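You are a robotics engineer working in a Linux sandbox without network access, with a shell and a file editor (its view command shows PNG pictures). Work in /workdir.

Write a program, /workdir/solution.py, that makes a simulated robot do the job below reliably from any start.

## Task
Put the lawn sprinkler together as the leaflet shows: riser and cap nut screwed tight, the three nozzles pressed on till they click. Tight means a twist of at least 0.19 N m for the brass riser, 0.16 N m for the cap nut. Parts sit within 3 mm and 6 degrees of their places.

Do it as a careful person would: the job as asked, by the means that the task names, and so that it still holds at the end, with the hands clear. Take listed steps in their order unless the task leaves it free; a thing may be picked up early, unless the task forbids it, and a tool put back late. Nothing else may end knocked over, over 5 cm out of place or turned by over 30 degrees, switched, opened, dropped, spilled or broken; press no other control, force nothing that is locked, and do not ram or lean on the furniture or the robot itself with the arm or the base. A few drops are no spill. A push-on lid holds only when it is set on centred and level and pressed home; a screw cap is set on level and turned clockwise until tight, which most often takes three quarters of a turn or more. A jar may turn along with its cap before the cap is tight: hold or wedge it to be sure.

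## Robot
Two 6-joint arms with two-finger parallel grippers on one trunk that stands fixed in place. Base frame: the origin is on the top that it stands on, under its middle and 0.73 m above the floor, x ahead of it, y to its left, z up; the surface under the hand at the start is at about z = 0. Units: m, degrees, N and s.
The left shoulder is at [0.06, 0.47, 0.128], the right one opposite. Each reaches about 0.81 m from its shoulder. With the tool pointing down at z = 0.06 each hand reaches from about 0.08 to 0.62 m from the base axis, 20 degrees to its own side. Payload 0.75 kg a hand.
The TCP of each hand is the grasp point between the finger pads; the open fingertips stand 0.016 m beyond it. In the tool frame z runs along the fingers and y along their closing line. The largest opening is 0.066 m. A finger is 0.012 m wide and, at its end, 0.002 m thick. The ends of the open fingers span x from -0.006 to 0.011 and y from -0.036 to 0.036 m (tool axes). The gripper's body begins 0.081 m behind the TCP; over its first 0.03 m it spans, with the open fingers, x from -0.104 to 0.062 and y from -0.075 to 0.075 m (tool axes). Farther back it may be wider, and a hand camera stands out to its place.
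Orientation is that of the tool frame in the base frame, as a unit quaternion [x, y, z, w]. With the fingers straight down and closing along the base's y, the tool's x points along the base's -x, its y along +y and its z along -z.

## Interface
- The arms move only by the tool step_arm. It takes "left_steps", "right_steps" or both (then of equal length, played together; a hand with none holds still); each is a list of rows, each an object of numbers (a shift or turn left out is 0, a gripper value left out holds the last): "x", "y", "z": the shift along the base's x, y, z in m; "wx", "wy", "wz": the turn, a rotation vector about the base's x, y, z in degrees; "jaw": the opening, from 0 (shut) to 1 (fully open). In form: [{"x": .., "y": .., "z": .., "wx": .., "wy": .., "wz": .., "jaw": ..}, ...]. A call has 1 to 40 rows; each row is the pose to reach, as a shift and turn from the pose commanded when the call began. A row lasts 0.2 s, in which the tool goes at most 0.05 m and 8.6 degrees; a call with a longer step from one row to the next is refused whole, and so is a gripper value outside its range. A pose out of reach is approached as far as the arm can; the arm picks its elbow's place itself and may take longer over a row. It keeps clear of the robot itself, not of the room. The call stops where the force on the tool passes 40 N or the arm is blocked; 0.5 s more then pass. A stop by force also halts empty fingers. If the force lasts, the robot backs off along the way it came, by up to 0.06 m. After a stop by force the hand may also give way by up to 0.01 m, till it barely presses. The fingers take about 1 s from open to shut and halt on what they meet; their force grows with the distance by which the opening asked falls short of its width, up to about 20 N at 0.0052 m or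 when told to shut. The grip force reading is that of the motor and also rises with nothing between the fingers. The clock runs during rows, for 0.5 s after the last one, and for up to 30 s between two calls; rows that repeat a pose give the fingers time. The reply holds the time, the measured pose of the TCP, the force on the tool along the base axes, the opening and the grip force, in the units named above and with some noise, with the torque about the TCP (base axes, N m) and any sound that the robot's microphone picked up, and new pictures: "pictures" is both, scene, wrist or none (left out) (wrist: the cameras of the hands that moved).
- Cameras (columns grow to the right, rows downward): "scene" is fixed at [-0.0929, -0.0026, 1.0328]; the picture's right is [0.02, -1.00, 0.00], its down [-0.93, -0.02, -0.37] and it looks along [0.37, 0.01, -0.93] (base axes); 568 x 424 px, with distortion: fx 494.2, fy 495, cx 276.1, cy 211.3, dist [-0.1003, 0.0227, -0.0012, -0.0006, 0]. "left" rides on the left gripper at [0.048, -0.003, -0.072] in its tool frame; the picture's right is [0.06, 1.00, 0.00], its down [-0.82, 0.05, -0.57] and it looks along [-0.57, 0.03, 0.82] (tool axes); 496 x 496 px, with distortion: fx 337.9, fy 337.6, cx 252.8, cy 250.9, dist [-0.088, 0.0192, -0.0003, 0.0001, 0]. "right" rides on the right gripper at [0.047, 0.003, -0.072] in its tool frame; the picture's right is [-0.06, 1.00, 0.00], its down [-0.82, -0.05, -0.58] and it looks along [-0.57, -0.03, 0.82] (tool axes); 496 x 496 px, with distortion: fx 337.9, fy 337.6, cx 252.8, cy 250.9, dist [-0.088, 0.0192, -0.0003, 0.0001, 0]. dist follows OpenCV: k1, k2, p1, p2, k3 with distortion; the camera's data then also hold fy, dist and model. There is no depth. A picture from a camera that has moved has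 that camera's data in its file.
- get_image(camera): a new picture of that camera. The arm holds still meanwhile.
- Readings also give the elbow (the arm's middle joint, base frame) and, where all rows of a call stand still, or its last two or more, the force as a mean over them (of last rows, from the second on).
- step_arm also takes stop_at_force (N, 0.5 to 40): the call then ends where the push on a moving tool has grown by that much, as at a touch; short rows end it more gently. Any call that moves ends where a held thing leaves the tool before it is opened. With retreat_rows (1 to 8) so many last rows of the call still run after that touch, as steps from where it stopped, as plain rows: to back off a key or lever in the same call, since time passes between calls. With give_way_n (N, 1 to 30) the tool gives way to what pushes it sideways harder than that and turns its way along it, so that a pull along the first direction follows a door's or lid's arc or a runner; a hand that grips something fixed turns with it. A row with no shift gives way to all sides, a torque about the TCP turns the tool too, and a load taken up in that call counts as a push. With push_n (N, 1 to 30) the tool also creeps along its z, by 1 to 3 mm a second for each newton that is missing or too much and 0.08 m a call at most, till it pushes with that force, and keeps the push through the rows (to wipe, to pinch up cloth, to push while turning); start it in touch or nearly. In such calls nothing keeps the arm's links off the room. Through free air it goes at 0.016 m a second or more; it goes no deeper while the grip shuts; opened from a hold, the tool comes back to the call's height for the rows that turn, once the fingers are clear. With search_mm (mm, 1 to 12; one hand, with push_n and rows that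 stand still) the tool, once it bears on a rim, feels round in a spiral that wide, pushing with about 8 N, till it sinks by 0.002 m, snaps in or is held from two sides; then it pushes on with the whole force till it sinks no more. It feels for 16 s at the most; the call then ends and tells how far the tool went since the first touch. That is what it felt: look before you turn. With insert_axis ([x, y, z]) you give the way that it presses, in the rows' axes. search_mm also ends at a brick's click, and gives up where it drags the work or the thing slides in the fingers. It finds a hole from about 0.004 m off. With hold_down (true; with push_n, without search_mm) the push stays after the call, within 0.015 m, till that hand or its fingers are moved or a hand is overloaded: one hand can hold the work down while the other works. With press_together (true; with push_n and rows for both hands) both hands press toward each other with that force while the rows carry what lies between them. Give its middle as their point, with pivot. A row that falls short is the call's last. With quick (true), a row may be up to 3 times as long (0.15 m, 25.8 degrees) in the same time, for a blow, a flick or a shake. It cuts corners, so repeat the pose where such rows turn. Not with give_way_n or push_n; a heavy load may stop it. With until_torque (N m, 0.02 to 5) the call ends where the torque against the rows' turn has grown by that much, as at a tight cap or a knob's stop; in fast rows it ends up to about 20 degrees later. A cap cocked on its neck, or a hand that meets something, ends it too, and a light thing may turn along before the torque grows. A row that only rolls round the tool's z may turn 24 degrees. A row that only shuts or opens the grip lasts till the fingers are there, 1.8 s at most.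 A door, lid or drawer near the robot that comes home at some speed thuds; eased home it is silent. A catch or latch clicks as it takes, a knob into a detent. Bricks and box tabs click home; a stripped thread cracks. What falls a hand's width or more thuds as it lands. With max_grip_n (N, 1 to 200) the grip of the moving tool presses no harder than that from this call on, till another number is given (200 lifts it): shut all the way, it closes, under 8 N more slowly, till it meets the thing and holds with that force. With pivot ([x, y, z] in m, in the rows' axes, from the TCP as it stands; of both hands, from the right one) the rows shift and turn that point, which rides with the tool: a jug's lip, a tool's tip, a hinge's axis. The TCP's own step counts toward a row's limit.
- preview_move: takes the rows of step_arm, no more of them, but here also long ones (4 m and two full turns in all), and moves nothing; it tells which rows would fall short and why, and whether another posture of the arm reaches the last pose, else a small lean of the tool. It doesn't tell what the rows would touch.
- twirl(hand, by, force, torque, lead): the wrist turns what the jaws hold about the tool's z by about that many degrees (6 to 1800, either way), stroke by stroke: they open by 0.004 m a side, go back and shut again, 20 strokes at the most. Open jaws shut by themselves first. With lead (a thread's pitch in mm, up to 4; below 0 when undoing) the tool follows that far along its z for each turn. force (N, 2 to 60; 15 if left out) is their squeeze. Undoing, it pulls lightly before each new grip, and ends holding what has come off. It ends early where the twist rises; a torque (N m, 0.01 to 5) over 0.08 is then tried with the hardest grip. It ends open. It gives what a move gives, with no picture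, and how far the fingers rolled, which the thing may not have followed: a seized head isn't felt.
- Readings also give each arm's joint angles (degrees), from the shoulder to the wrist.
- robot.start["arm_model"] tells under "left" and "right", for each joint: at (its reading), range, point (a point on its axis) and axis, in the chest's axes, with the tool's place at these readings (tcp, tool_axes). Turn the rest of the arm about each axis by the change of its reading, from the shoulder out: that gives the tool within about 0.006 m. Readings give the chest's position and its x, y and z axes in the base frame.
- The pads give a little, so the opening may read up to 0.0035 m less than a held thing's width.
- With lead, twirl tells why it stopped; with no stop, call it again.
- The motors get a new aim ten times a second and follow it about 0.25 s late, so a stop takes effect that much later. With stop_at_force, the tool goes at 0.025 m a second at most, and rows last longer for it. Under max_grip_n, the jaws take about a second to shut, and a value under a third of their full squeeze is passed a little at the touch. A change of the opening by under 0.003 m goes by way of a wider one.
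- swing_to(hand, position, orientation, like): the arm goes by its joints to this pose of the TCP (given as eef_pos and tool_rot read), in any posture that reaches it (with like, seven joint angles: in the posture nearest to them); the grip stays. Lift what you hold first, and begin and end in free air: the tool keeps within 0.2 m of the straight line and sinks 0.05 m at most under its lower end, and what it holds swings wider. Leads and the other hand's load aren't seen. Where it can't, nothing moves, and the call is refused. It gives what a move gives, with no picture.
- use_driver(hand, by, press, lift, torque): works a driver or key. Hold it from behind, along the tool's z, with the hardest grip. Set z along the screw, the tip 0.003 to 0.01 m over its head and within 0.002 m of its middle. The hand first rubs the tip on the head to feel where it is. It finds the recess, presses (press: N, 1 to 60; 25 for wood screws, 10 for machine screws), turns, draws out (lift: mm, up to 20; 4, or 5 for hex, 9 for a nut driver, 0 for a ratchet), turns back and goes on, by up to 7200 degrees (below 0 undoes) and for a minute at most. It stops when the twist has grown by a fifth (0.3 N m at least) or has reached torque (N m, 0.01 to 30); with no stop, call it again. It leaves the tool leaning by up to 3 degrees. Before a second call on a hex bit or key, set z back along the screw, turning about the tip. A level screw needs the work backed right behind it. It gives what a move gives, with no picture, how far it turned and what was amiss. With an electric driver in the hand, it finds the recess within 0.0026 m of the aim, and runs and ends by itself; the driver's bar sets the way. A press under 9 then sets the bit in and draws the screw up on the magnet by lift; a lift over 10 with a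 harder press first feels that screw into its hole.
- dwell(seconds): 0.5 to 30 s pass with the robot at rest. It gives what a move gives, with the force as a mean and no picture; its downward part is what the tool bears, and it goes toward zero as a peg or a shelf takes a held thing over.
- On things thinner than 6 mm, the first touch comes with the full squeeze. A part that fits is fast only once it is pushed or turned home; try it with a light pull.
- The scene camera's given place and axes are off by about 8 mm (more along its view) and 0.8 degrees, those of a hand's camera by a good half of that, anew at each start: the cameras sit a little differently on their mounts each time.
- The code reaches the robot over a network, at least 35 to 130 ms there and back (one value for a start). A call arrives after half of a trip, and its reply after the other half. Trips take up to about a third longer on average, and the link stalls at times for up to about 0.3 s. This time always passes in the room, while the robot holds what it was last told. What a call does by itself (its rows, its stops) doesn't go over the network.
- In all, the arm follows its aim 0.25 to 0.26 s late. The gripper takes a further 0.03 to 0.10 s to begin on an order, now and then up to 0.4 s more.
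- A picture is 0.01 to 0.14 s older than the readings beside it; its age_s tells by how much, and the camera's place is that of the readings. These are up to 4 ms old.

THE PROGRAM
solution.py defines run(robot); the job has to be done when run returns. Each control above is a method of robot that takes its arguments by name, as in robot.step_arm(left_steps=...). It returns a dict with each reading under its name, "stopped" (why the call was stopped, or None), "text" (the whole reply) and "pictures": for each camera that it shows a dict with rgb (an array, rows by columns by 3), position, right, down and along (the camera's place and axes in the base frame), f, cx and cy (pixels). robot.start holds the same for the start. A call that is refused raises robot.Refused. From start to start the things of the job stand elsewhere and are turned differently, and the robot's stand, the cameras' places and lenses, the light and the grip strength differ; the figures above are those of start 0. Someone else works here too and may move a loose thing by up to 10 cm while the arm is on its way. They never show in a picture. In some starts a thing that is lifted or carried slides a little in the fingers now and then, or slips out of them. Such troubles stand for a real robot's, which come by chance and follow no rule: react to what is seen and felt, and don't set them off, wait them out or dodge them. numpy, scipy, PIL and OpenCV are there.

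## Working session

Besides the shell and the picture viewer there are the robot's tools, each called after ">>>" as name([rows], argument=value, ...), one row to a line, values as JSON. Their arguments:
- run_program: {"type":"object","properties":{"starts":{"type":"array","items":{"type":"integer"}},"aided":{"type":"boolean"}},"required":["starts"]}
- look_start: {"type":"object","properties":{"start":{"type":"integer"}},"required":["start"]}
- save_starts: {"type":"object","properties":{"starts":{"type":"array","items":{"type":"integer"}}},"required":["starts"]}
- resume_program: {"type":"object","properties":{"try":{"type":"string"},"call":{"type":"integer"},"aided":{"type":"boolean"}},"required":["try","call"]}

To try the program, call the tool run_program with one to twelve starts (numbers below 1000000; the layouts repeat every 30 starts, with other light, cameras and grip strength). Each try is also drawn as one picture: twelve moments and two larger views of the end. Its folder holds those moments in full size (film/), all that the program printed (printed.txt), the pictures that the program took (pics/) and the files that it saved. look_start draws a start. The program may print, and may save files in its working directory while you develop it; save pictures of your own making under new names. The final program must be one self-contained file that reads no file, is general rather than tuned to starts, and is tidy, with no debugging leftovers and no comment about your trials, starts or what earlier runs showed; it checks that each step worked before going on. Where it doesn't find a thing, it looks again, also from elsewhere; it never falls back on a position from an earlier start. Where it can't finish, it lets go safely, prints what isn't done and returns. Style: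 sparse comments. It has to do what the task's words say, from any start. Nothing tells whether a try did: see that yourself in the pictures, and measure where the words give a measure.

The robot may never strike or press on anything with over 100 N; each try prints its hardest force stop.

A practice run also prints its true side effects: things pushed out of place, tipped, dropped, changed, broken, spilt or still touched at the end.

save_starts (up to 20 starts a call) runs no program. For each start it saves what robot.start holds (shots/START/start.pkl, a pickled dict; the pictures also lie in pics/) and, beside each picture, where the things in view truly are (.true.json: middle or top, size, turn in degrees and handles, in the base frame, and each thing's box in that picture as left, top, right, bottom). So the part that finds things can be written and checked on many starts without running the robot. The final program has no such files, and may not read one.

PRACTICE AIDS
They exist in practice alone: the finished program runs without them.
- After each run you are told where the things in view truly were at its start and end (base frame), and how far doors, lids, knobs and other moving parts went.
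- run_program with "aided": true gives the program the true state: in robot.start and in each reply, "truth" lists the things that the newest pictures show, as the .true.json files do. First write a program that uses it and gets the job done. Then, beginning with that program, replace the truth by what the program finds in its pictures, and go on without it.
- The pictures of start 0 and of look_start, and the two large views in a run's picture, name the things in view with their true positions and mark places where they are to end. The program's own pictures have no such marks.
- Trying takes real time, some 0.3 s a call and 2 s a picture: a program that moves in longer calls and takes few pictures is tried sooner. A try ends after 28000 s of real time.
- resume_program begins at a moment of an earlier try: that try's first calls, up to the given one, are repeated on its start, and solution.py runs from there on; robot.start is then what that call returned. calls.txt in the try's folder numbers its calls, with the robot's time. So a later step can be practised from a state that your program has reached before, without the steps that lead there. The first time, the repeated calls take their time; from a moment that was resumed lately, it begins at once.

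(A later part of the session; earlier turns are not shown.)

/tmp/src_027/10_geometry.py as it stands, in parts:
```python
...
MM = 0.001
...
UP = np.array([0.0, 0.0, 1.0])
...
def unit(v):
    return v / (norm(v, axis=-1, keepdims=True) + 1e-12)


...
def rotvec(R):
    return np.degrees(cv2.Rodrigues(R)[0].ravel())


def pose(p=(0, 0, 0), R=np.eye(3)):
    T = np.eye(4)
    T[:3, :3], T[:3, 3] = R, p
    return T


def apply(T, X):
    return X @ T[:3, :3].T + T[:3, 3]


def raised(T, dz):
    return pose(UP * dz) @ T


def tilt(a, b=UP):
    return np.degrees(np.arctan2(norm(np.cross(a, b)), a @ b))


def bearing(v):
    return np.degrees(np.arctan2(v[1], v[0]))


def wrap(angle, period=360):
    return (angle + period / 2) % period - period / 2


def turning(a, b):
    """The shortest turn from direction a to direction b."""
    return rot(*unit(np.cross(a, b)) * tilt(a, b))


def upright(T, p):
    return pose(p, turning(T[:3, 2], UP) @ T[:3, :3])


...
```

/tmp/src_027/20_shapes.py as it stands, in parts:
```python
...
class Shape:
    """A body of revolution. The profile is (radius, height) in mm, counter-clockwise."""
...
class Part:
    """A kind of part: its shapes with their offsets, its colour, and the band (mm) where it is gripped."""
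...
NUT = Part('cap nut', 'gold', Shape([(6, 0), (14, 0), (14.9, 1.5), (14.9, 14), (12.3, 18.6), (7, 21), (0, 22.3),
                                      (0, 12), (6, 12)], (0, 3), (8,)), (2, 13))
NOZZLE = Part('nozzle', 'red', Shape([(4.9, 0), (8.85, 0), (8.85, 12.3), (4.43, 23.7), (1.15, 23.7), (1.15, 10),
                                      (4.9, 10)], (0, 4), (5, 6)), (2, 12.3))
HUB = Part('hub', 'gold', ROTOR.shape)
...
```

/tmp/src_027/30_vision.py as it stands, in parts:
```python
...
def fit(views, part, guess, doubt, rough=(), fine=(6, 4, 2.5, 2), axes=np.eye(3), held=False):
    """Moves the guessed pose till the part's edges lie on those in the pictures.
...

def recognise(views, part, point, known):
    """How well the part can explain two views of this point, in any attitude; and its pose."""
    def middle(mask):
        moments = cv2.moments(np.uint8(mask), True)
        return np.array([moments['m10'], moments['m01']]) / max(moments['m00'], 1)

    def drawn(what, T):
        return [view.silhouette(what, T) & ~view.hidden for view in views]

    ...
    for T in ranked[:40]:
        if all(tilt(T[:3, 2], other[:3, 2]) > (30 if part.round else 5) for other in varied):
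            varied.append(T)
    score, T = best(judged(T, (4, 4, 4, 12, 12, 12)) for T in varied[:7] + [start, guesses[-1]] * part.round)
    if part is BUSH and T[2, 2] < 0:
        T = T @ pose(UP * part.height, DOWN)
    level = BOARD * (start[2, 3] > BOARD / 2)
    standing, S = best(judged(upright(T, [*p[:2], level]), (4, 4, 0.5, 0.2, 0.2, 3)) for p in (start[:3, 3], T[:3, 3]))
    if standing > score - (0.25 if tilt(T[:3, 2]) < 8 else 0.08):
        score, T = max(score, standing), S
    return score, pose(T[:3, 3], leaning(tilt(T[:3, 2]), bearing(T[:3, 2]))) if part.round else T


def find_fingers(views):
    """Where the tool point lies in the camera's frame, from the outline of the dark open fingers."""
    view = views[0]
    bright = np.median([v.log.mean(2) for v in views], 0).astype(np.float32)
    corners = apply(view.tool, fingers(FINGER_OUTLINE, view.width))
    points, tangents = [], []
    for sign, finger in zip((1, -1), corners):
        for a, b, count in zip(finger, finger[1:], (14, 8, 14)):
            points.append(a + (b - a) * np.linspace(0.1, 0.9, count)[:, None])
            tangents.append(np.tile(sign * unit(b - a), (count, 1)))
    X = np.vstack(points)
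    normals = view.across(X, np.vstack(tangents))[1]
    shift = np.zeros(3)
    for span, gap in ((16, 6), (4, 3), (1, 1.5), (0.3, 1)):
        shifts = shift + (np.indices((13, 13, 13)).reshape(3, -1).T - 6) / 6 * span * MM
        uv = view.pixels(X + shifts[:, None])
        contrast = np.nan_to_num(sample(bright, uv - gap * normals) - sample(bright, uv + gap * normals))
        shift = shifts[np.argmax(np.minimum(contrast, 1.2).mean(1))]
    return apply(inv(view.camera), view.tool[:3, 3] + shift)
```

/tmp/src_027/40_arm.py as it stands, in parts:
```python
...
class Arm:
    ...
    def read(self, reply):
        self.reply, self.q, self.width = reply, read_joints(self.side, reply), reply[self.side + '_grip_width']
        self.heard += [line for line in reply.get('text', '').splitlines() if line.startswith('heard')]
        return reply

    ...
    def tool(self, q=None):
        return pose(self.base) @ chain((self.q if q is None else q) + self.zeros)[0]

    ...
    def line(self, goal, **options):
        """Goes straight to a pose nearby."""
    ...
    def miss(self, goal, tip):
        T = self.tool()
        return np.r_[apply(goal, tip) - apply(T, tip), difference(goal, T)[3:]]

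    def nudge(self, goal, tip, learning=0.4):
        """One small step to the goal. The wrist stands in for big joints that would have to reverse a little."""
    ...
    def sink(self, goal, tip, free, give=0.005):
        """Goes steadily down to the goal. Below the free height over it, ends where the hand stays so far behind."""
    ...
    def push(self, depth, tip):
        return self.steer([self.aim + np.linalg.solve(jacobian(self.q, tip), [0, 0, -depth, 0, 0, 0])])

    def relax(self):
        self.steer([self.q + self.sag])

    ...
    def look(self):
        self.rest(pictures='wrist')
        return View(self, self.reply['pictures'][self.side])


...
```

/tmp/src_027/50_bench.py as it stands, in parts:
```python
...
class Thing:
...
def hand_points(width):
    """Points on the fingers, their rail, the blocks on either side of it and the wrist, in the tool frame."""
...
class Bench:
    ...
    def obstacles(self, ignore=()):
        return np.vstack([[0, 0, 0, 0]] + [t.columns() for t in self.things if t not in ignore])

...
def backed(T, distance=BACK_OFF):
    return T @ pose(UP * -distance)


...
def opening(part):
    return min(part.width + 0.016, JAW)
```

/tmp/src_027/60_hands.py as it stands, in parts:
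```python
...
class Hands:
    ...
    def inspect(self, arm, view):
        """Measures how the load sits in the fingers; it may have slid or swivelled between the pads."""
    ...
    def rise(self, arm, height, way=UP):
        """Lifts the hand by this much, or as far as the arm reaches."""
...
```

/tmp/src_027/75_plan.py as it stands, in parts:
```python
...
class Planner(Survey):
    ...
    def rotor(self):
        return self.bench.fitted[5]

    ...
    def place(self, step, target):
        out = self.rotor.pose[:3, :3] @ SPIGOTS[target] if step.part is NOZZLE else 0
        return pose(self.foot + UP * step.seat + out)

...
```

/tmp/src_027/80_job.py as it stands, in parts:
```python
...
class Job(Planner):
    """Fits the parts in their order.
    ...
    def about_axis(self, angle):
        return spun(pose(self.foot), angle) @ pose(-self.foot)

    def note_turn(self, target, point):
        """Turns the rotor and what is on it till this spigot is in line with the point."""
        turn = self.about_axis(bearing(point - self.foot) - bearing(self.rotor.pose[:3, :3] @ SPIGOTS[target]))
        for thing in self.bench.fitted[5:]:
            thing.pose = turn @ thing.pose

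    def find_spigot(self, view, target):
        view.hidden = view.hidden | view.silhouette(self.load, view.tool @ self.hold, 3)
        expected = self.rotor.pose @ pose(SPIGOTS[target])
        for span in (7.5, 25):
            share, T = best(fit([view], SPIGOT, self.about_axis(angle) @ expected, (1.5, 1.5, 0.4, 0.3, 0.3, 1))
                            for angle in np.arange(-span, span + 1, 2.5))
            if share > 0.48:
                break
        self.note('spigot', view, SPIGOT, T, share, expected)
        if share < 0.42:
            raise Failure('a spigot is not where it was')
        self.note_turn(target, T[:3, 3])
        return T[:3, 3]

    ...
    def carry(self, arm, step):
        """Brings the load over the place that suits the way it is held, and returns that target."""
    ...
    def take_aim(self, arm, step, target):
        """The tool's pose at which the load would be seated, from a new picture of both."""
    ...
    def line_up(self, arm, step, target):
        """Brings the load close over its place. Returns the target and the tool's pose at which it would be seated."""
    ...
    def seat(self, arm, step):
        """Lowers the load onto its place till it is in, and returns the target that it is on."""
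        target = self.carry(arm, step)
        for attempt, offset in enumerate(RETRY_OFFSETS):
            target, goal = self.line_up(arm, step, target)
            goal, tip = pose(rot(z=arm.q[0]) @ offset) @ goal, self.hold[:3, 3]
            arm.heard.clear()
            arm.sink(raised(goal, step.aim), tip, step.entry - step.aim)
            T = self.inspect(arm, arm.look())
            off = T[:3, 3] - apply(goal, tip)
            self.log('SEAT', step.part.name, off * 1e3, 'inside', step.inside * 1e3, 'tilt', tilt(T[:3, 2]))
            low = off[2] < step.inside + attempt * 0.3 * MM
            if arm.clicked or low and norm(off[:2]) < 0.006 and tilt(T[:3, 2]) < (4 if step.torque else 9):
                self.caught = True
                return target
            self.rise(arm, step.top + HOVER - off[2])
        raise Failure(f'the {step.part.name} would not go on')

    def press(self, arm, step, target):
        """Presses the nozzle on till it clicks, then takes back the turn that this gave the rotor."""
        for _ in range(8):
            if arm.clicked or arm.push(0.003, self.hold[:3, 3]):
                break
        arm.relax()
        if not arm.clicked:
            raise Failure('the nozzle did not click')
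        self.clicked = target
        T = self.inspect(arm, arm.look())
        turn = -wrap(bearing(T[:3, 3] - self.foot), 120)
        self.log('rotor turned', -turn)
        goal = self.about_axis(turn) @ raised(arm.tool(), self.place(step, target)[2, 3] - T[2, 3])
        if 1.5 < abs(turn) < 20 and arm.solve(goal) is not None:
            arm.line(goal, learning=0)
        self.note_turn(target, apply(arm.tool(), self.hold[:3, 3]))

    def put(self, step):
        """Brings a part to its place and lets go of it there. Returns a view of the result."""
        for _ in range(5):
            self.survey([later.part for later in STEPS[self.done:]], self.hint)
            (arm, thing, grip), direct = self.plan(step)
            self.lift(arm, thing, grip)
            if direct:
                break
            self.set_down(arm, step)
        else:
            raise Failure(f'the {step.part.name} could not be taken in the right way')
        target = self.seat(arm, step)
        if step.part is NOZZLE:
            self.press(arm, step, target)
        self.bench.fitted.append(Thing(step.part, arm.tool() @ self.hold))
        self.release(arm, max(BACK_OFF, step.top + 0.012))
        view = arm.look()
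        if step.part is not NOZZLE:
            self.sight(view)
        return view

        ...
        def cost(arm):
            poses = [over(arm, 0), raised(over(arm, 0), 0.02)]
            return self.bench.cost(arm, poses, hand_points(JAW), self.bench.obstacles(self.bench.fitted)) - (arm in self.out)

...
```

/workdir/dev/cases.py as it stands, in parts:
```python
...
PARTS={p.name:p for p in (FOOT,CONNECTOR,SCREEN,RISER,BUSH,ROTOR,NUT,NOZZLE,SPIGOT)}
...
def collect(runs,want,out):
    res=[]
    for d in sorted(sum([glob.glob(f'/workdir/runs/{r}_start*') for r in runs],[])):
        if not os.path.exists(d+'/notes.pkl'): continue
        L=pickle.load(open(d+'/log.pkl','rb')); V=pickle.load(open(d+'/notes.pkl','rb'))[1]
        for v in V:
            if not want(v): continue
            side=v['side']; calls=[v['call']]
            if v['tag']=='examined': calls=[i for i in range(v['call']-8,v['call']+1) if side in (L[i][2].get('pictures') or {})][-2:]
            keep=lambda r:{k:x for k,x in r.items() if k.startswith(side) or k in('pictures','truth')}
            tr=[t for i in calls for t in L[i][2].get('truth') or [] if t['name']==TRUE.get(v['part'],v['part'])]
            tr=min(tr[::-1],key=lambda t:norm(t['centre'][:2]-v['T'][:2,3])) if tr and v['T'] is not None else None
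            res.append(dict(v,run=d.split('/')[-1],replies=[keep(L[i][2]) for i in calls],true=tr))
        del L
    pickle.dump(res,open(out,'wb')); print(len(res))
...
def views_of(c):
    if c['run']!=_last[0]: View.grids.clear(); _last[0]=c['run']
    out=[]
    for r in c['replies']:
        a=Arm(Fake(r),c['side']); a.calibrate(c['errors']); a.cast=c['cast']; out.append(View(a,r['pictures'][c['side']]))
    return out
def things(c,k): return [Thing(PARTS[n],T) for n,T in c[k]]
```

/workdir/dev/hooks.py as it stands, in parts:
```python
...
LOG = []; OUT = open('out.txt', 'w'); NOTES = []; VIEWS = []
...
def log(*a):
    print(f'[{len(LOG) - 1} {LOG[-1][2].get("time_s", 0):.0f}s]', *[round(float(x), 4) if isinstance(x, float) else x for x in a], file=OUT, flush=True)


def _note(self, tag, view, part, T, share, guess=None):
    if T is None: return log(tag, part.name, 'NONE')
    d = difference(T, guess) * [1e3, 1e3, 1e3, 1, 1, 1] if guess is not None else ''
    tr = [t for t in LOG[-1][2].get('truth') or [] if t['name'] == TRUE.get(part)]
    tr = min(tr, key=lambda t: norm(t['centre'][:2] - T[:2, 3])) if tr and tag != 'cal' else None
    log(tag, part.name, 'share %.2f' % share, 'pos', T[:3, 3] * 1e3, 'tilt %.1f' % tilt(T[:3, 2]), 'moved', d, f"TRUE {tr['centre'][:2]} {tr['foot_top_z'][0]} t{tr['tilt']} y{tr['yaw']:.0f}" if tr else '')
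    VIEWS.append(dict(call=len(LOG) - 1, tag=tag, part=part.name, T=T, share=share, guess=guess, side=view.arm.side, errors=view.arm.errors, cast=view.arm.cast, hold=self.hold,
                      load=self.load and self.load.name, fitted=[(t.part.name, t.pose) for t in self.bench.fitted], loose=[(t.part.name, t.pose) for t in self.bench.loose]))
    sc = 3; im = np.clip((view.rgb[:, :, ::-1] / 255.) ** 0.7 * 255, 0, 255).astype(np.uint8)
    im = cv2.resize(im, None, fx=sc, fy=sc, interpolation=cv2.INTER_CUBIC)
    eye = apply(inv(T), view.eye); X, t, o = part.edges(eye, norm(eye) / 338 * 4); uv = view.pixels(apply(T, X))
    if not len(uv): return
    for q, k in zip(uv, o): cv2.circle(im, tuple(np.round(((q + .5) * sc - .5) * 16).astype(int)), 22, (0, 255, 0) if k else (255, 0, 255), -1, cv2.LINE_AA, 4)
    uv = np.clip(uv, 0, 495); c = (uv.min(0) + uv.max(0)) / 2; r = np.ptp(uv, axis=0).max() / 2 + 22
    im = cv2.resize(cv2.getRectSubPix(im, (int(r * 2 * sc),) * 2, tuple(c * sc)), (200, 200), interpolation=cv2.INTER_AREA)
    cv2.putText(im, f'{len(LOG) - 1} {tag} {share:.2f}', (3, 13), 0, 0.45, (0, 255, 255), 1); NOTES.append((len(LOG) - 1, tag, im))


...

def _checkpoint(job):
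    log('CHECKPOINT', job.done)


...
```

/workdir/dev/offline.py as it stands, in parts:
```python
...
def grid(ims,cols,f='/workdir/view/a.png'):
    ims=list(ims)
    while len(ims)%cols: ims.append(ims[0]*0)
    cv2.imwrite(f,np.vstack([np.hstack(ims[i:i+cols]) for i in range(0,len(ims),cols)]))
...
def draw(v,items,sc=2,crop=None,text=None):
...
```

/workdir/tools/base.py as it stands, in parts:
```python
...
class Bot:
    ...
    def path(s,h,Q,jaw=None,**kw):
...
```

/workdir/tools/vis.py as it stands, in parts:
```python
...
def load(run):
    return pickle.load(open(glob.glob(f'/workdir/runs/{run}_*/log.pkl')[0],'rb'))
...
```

View /workdir/view/a.png

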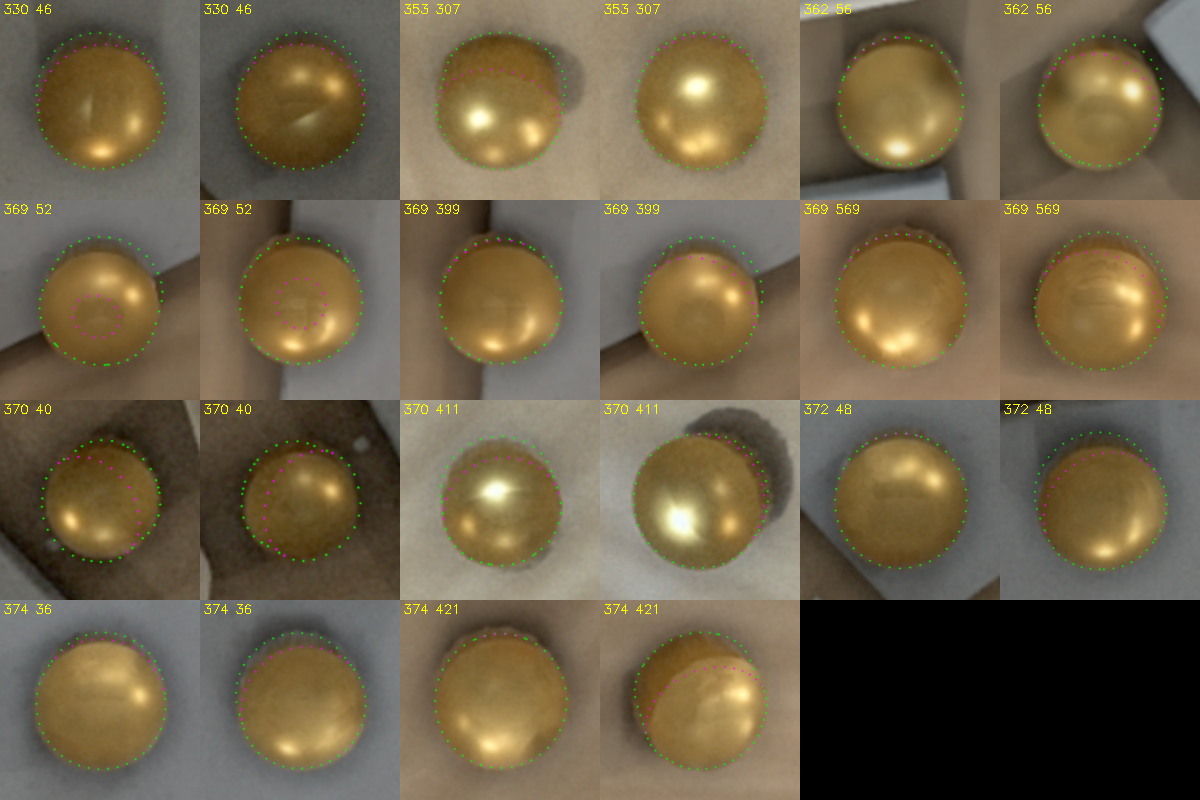

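```bash
cd /workdir && cat > /tmp/c2.py <<'E'
exec(open('/workdir/dev/cases.py').read())
if not os.path.exists('/tmp/ex.pkl'): collect(['023','026','027'],lambda v:v['tag']=='examined' and v['T'] is not None and v['share']>1.27,'/tmp/ex.pkl')
C=pickle.load(open('/tmp/ex.pkl','rb'))
src=open('/workdir/src/30_vision.py').read()
src=src[src.index('def recognise'):src.index('def find_fingers')].replace("    if standing > score -","    DBG[:]=[score,standing,tilt(T[:3,2]),T,S]\n    if standing > score -")
DBG=[]; exec(src)
for c in C:
    part=PARTS[c['part']]
    if not c['true'] or not(part is NUT or c['true']['tilt']>3): continue
    vs=views_of(c); mid=Thing(part,c['T']).middle
    recognise(vs,part,mid*[1,1,0]+UP*.02,things(c,'fitted')+things(c,'loose'))
    print(c['run'][9:],c['call'],c['part'][:7],'true t%d z%.0f'%(c['true']['tilt'],c['true']['foot_top_z'][0]*1e3),'free %.2f t%.0f'%(DBG[0],DBG[2]),'margin %.2f'%(DBG[0]-DBG[1]),end=' || ' )
    sys.stdout.flush()
E
python3 /tmp/c2.py | fold -w 3000; python3 - <<'E'
import glob,json,collections
T=collections.defaultdict(list)
for f in sorted(glob.glob('/workdir/shots/*/pics/*scene*.true.json')):
    d=json.load(open(f)); d=d if isinstance(d,list) else d.get('things',d)
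    for t in d: T[t['name']].append(t.get('tilt'))
for k in('cap nut','brass riser','bearing bush','grit screen','arm nozzle','three-arm rotor'): print(k,collections.Counter(T[k]))
E
```

```text
275
307 42 cap nut true t0 z12 free 1.52 t174 margin 0.04 || 316 34 cap nut true t0 z12 free 1.54 t3 margin 0.22 || 330 46 cap nut true t0 z12 free 1.55 t6 margin 0.31 || 330 398 cap nut true t0 z12 free 1.60 t4 margin 0.15 || 330 457 cap nut true t0 z12 free 1.55 t5 margin 0.24 || 330 482 cap nut true t0 z0 free 1.68 t11 margin 0.08 || 331 50 cap nut true t0 z12 free 1.44 t3 margin 0.02 || 331 54 nozzle true t90 z-3 free 1.77 t88 margin 0.79 || 331 600 nozzle true t112 z-7 free 1.83 t111 margin 0.68 || 333 38 cap nut true t0 z12 free 1.46 t3 margin 0.15 || 333 58 brass r true t111 z-30 free 1.67 t110 margin 0.63 || 334 44 cap nut true t0 z12 free 1.57 t1 margin 0.00 || 335 38 cap nut true t0 z12 free 1.52 t5 margin 0.13 || 335 58 nozzle true t112 z-8 free 1.75 t112 margin 0.70 || 338 40 brass r true t16 z-2 free 1.43 t16 margin 0.21 || 341 46 cap nut true t0 z0 free 1.41 t11 margin 0.02 || 341 58 nozzle true t112 z-8 free 1.62 t98 margin 0.57 || 343 42 cap nut true t0 z12 free 1.50 t3 margin 0.10 || 343 58 brass r true t111 z-23 free 1.65 t110 margin 0.77 || 343 130 brass r true t111 z-22 free 1.66 t110 margin 0.61 || 344 40 nozzle true t180 z0 free 1.78 t178 margin 0.24 || 344 48 cap nut true t0 z12 free 1.56 t4 margin 0.08 || 349 48 cap nut true t0 z12 free 1.45 t2 margin 0.06 || 350 44 cap nut true t0 z12 free 1.56 t1 margin 0.04 || 353 54 nozzle true t112 z-7 free 1.84 t110 margin 0.83 || 353 58 cap nut true t87 z-5 free 1.62 t87 margin 0.49 || 353 307 cap nut true t0 z0 free 1.60 t11 margin 0.18 || 353 604 nozzle true t112 z-5 free 1.82 t109 margin 0.80 || 362 52 brass r true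 t21 z-2 free 1.63 t21 margin 0.52 || 362 56 cap nut true t0 z0 free 1.63 t14 margin 0.18 || 364 40 cap nut true t0 z12 free 1.58 t3 margin 0.03 || 364 60 bearing true t37 z-3 free 1.62 t38 margin 0.52 || 364 555 nozzle true t112 z-5 free 1.87 t112 margin 0.66 || 366 64 cap nut true t0 z0 free 1.65 t13 margin 0.11 || 368 48 cap nut true t0 z0 free 1.59 t10 margin 0.00 || 368 52 brass r true t16 z-2 free 1.62 t16 margin 0.39 || 368 354 cap nut true t0 z0 free 1.62 t9 margin 0.02 || 369 52 cap nut true t0 z12 free 1.51 t13 margin 0.16 || 369 399 cap nut true t0 z12 free 1.62 t15 margin 0.29 || 369 423 cap nut true t0 z12 free 1.60 t12 margin 0.33 || 369 447 cap nut true t0 z12 free 1.51 t15 margin 0.15 || 369 471 cap nut true t0 z12 free 1.54 t15 margin 0.17 || 369 495 cap nut true t0 z12 free 1.56 t15 margin 0.20 || 369 519 cap nut true t0 z12 free 1.61 t14 margin 0.30 || 369 543 cap nut true t0 z12 free 1.53 t7 margin 0.24 || 369 569 cap nut true t0 z0 free 1.68 t14 margin 0.09 || 370 40 cap nut true t0 z0 free 1.53 t30 margin 0.13 || 370 48 brass r true t27 z-2 free 1.40 t18 margin 0.18 || 370 411 cap nut true t0 z0 free 1.66 t12 margin 0.16 || 372 48 cap nut true t0 z12 free 1.65 t13 margin 0.32 || 372 322 cap nut true t0 z0 free 1.68 t15 margin 0.07 || 374 36 cap nut true t0 z12 free 1.48 t3 margin 0.05 || 374 52 nozzle true t180 z0 free 1.81 t175 margin 0.36 || 374 421 
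cap nut true t0 z0 free 1.78 t13 margin 0.17 || 374 730 nozzle true t112 z-5 free 1.87 t111 margin 0.88 || 374 812 nozzle true t112 z7 free 1.89 t111 margin 0.98 || 374 837 nozzle true t112 z5 free 1.91 t111 margin 0.80 || 375 60 cap nut true t0 z12 free 1.52 t5 margin 0.19 || 375 605 nozzle true t112 z5 free 1.87 t109 margin 0.82 || 375 687 nozzle true t90 z-3 free 1.70 t92 margin 0.71 || 377 64 cap nut true t0 z12 free 1.50 t1 margin -0.00 || 378 48 cap nut true t0 z12 free 1.54 t3 margin 0.17 || 380 52 cap nut true t0 z12 free 1.50 t4 margin 0.08 || 380 60 nozzle true t112 z-8 free 1.70 t113 margin 0.78 || 380 631 nozzle true t112 z-8 free 1.82 t112 margin 0.79 || cap nut Counter({0: 29, 87: 1})
brass riser Counter({0: 22, 111: 2, 20: 1, 27: 1, 15: 1, 21: 1, 17: 1, 16: 1})
bearing bush Counter({0: 29, 37: 1})
grit screen Counter({0: 30})
arm nozzle Counter({0: 84, 112: 4, 90: 1, 180: 1})
three-arm rotor Counter({0: 30})
```

```bash
cd /workdir && cat > /tmp/c3.py <<'E'
exec(open('/workdir/dev/cases.py').read())
if not os.path.exists('/tmp/heldnoz.pkl'): collect(['026','027'],lambda v:v['tag']=='held' and v['part']=='nozzle' and v['call']%1==0,'/tmp/heldnoz.pkl')
C=pickle.load(open('/tmp/heldnoz.pkl','rb')); ims=[]; seen={}
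for c in C:
    if c['true'] and abs(tilt(c['T'][:3,2])-c['true']['tilt'])>3.5:
        seen[c['run']]=seen.get(c['run'],0)+1
        if seen[c['run']]<=4: ims.append(draw(views_of(c)[0],[(NOZZLE,c['T'])],4,200,c['run'][9:]+' %d %.0f|%d %.2f'%(c['call'],tilt(c['T'][:3,2]),c['true']['tilt'],c['share'])))
print(seen); grid(ims[:24],6)
E
python3 /tmp/c3.py
```

```text
498
{'026_start333': 1, '026_start335': 2, '026_start341': 1, '026_start353': 5, '027_start372': 13, '027_start374': 1, '027_start375': 5, '027_start377': 6}
```

View /workdir/view/a.png

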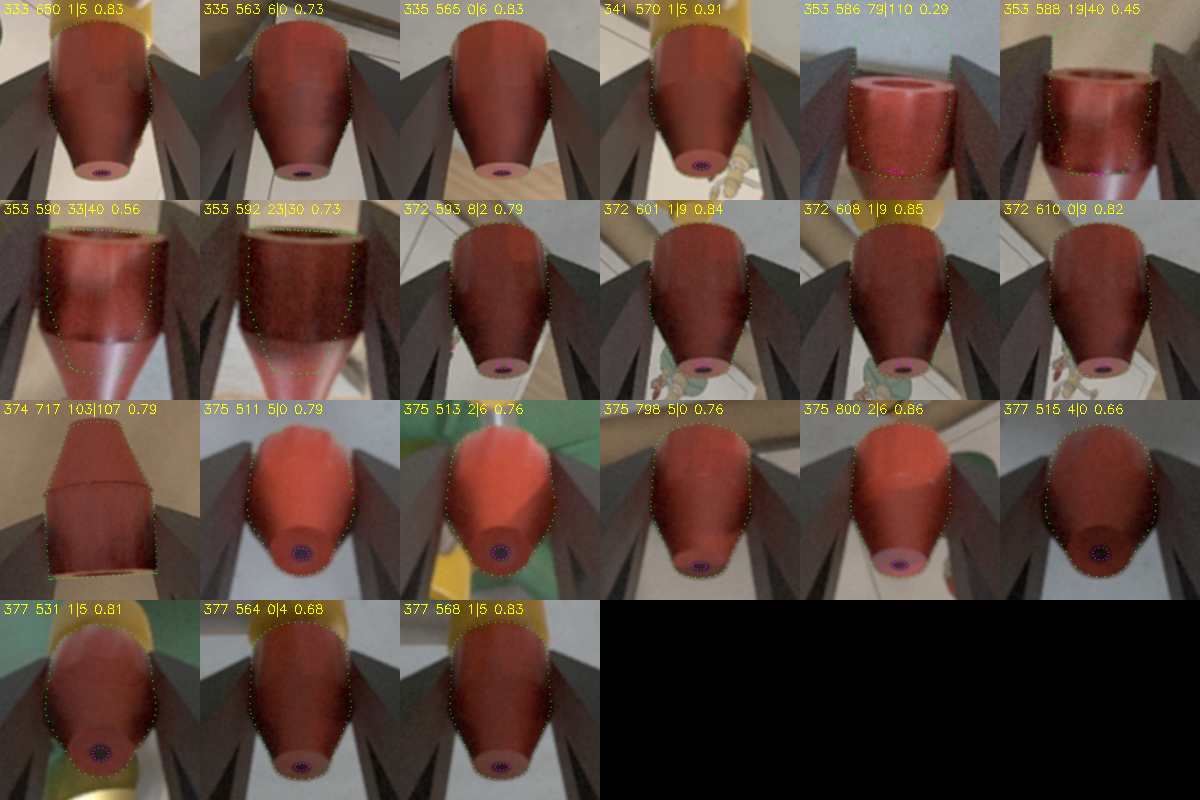

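```bash
cd /workdir && cat > /tmp/c4.py <<'E'
exec(open('/workdir/dev/cases.py').read())
C=[c for c in pickle.load(open('/tmp/heldnoz.pkl','rb')) if c['true'] and c['true']['tilt']==0 and tilt(c['T'][:3,2])<8]
print(len(C))
Vs=[views_of(c)[0] for c in C]
def test(name,part):
    R=[]
    for c,v in zip(C,Vs):
        T0=upright(c['T'],c['T'][:3,3]); T=T0
        for k in range(2): sh,T=fit([v],part,T,(1.5,.4,1,.5,6,.5),fine=(6,4,2.5,2),axes=v.tool[:3,:3],held=True)
        R.append([tilt(-v.tool[:3,2]),(rotvec(turning(UP,T[:3,2]))@v.tool[:3,1]),sh,*((T[:3,3]-T0[:3,3])@v.tool[:3,:3]*1e3)[[0,2]]])
    R=np.array(R)
    print(name.ljust(26),' | '.join('n%d %+.1f±%.1f sh%.2f dx%+.2f dz%+.2f'%(m.sum(),np.median(R[m,1]),R[m,1].std(),R[m,2].mean(),np.median(R[m,3]),np.median(R[m,4])) for m in [R[:,0]<5,(R[:,0]>5)&(R[:,0]<15),R[:,0]>15]))
def mk(h=23.7,r=8.85,rt=4.43,hs=12.3,cre=(0,4),hole=1.15): return Part('nozzle','red',Shape([(4.9,0),(r,0),(r,hs),(rt,h),(hole,h),(hole,10),(4.9,10)],cre,(5,6)),(2,12.3))
test('now',mk()); test('tip',mk(cre=(0,3,4))); test('tip+shoulder',mk(cre=(0,2,3,4)))
for h in(24.1,24.5): test('h%.1f'%h,mk(h=h)); test('tip h%.1f'%h,mk(h=h,cre=(0,3,4)))
E
python3 /tmp/c4.py; python3 - <<'E'
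import pickle,numpy as np
C=pickle.load(open('/tmp/heldnoz.pkl','rb'))
t=[c['true'] for c in C if c['true'] and c['true']['tilt']==0]
print(np.mean([x['foot_top_z'][1]-x['foot_top_z'][0] for x in t]), t[0]['size'])
E
```

```text
137
now                        n101 +0.0±0.9 sh0.78 dx+0.00 dz-0.00 | n12 +0.1±1.0 sh0.78 dx+0.00 dz+0.04 | n24 +1.9±1.3 sh0.80 dx+0.04 dz-0.01
tip                        n101 -0.2±0.7 sh0.79 dx+0.08 dz-0.23 | n12 -0.5±0.8 sh0.80 dx+0.02 dz-0.28 | n24 -0.3±0.9 sh0.78 dx-0.00 dz-0.27
tip+shoulder               n101 -0.2±0.7 sh0.74 dx+0.19 dz-0.40 | n12 -0.4±0.7 sh0.75 dx+0.26 dz-0.88 | n24 -0.4±0.8 sh0.74 dx+0.03 dz-0.33
h24.1                      n101 -0.8±1.0 sh0.78 dx-0.06 dz+0.01 | n12 -0.5±0.9 sh0.78 dx-0.15 dz+0.29 | n24 +1.0±1.4 sh0.79 dx-0.29 dz+0.76
tip h24.1                  n101 -0.8±0.7 sh0.79 dx-0.03 dz-0.04 | n12 -1.0±0.8 sh0.78 dx-0.12 dz+0.07 | n24 -0.9±1.0 sh0.79 dx-0.35 dz+0.49
h24.5                      n101 -1.6±1.1 sh0.76 dx-0.09 dz-0.05 | n12 -1.2±0.7 sh0.76 dx-0.30 dz+0.33 | n24 -1.3±2.0 sh0.76 dx-0.57 dz+1.10
tip h24.5                  n101 -1.4±0.7 sh0.78 dx-0.11 dz+0.02 | n12 -1.7±0.8 sh0.78 dx-0.19 dz+0.05 | n24 -2.4±1.4 sh0.77 dx-0.56 dz+0.69
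0.024153284671532847 [0.018, 0.018, 0.024]
```

```bash
cd /workdir && python3 - <<'E'
def sub(f,a,b):
    s=open(f).read(); assert s.count(a)==1,(f,a,s.count(a)); open(f,'w').write(s.replace(a,b))
sub('src/20_shapes.py',"(4.9, 10)], (0, 4), (5, 6))","(4.9, 10)], (0, 3, 4), (5, 6))")
sub('src/30_vision.py',"""    if standing > score - (0.25 if tilt(T[:3, 2]) < 8 else 0.08):
""","""    # The nut's side mirrors the bench, which makes it look tilted.
    slight, if_slight, otherwise = (40, 0.4, 0.15) if part is NUT else (8, 0.25, 0.08)
    if standing > score - (if_slight if tilt(T[:3, 2]) < slight else otherwise):
""")
J='src/80_job.py'
sub(J,"for span in (7.5, 25):","for span in (7.5, 25, 55):")
sub(J,"""            low = off[2] < step.inside + attempt * 0.3 * MM
            if arm.clicked or low and norm(off[:2]) < 0.006 and tilt(T[:3, 2]) < (4 if step.torque else 9):
                self.caught = True
""","""            entered = (off[2] < step.inside + attempt * 0.3 * MM and norm(off[:2]) < 0.006
                       and tilt(T[:3, 2]) < (4 if step.torque else 9))
            if step.part is NOZZLE and entered:
                self.press(arm, goal)
            if arm.clicked if step.part is NOZZLE else entered:
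                self.caught = True
""")
s=open(J).read(); a=s.index("    def press(self"); b=s.index("    def put(self")
s=s[:a]+'''    def press(self, arm, goal):
        """Presses the nozzle on till it clicks, or till it is so low that the spigot must have swung away."""
        tip = self.hold[:3, 3]
        for _ in range(6):
            if arm.clicked or arm.miss(goal, tip)[2] > 0.0065 or arm.push(0.003, tip):
                break
        arm.relax()

    def turn_back(self, arm, step, target):
        """Takes back the turn that fitting the nozzle gave the rotor."""
        arm.relax()
        T = self.inspect(arm, arm.look())
        turn = -wrap(bearing(T[:3, 3] - self.foot), 120)
        self.log('rotor turned', -turn)
        start, columns = raised(arm.tool(), self.place(step, target)[2, 3] - T[2, 3]), self.bench.obstacles(self.bench.fitted)
        for angle in np.linspace(0, turn, int(abs(turn) / 10 + 1.85))[1:]:
            goal = self.about_axis(angle) @ start
            if self.bench.cost(arm, [goal, backed(goal)], hand_points(opening(NOZZLE)), columns) == np.inf:
                break
            arm.line(goal, learning=0)
        self.note_turn(target, apply(arm.tool(), self.hold[:3, 3]))

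'''+s[b:]
open(J,'w').write(s)
sub(J,"""            self.press(arm, step, target)
""","""            self.clicked = target
            self.turn_back(arm, step, target)
""")
E
cat > dev/exp15.py <<'E'


# ---- entry experiment
_seat = Job.seat
TRIALS = []


def seat_trials(self, arm, step):
    if step.part is not NOZZLE or self.setbacks:
        return _seat(self, arm, step)
    rng = np.random.default_rng(int(abs(arm.q[0]) * 1e4) + self.done)
    target = self.carry(arm, step)
    for n in range(11):
        radial, mode, close = rng.choice([-0.8, 0, 0.8, 1.5]), rng.choice(['normal', 'slow', 'plunge']), rng.integers(2)
        target, goal = self.line_up(arm, step, target)
        tip = self.hold[:3, 3]; out = unit((apply(goal, tip) - self.foot) * [1, 1, 0]); first = apply(goal, tip)
        arm.heard.clear()
        if close:
            arm.sink(raised(pose(out * radial * MM) @ goal, step.entry + 0.007), tip, 0)
            goal = self.take_aim(arm, step, target); tip = self.hold[:3, 3]
        c0 = len(LOG) - 1; centre = apply(goal, tip)
        goal = pose(out * radial * MM) @ goal
        end = 0.0015
        if mode == 'normal':
            arm.sink(raised(goal, end), tip, step.entry - end, give=0.004)
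        else:
            arm.sink(raised(goal, step.entry + 0.0025), tip, 0)
            if mode == 'slow':
                behind = 0
                for _ in range(12):
                    above = -arm.miss(goal, tip)[2]
                    if above < step.entry - 0.003 or behind > 0.003: break
                    asked = 0.001 + behind
                    arm.nudge(raised(goal, above - asked), tip, learning=0)
                    behind = max(0, asked - above - arm.miss(goal, tip)[2])
                arm.sink(raised(goal, end), tip, 0.02, give=0.004)
            else:
                arm.nudge(raised(goal, end - 0.002), tip, learning=0)
                arm.sink(raised(goal, end), tip, 0.02, give=0.003)
        view = arm.look(); T = self.inspect(arm, view)
        off = T[:3, 3] - centre
        TRIALS.append(dict(radial=radial, mode=mode, close=close, c0=c0, call=len(LOG) - 1, off=off, centre=centre, first=first, out=out, side=arm.side, clicked=arm.clicked, hold=self.hold, T=T,
                           errors=arm.errors, cast=arm.cast, rotor=self.rotor.pose))
        pickle.dump(TRIALS, open('trials.pkl', 'wb'))
        log('TRIAL', radial, mode, close, off * 1e3, arm.clicked)
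        if arm.clicked:
            self.caught = True
            return target
        self.rise(arm, step.top + 0.022 - off[2])
    return _seat(self, arm, step)


Job.seat = seat_trials
E
sed -i 's/^def _checkpoint(job):/def _checkpoint(job):/' dev/hooks.py; dev/build.sh 3600 dev/exp15.py && timeout 300 python3 dev/drytest.py 21 2>&1 | tail -5
```

```text
21 y0.03  reen:R10 iser:R10 bush:R20 otor:L0  nut:L10 zzle:R0 zzle:L0 zzle:R30 elbow 0.051 [] [] 6s
```

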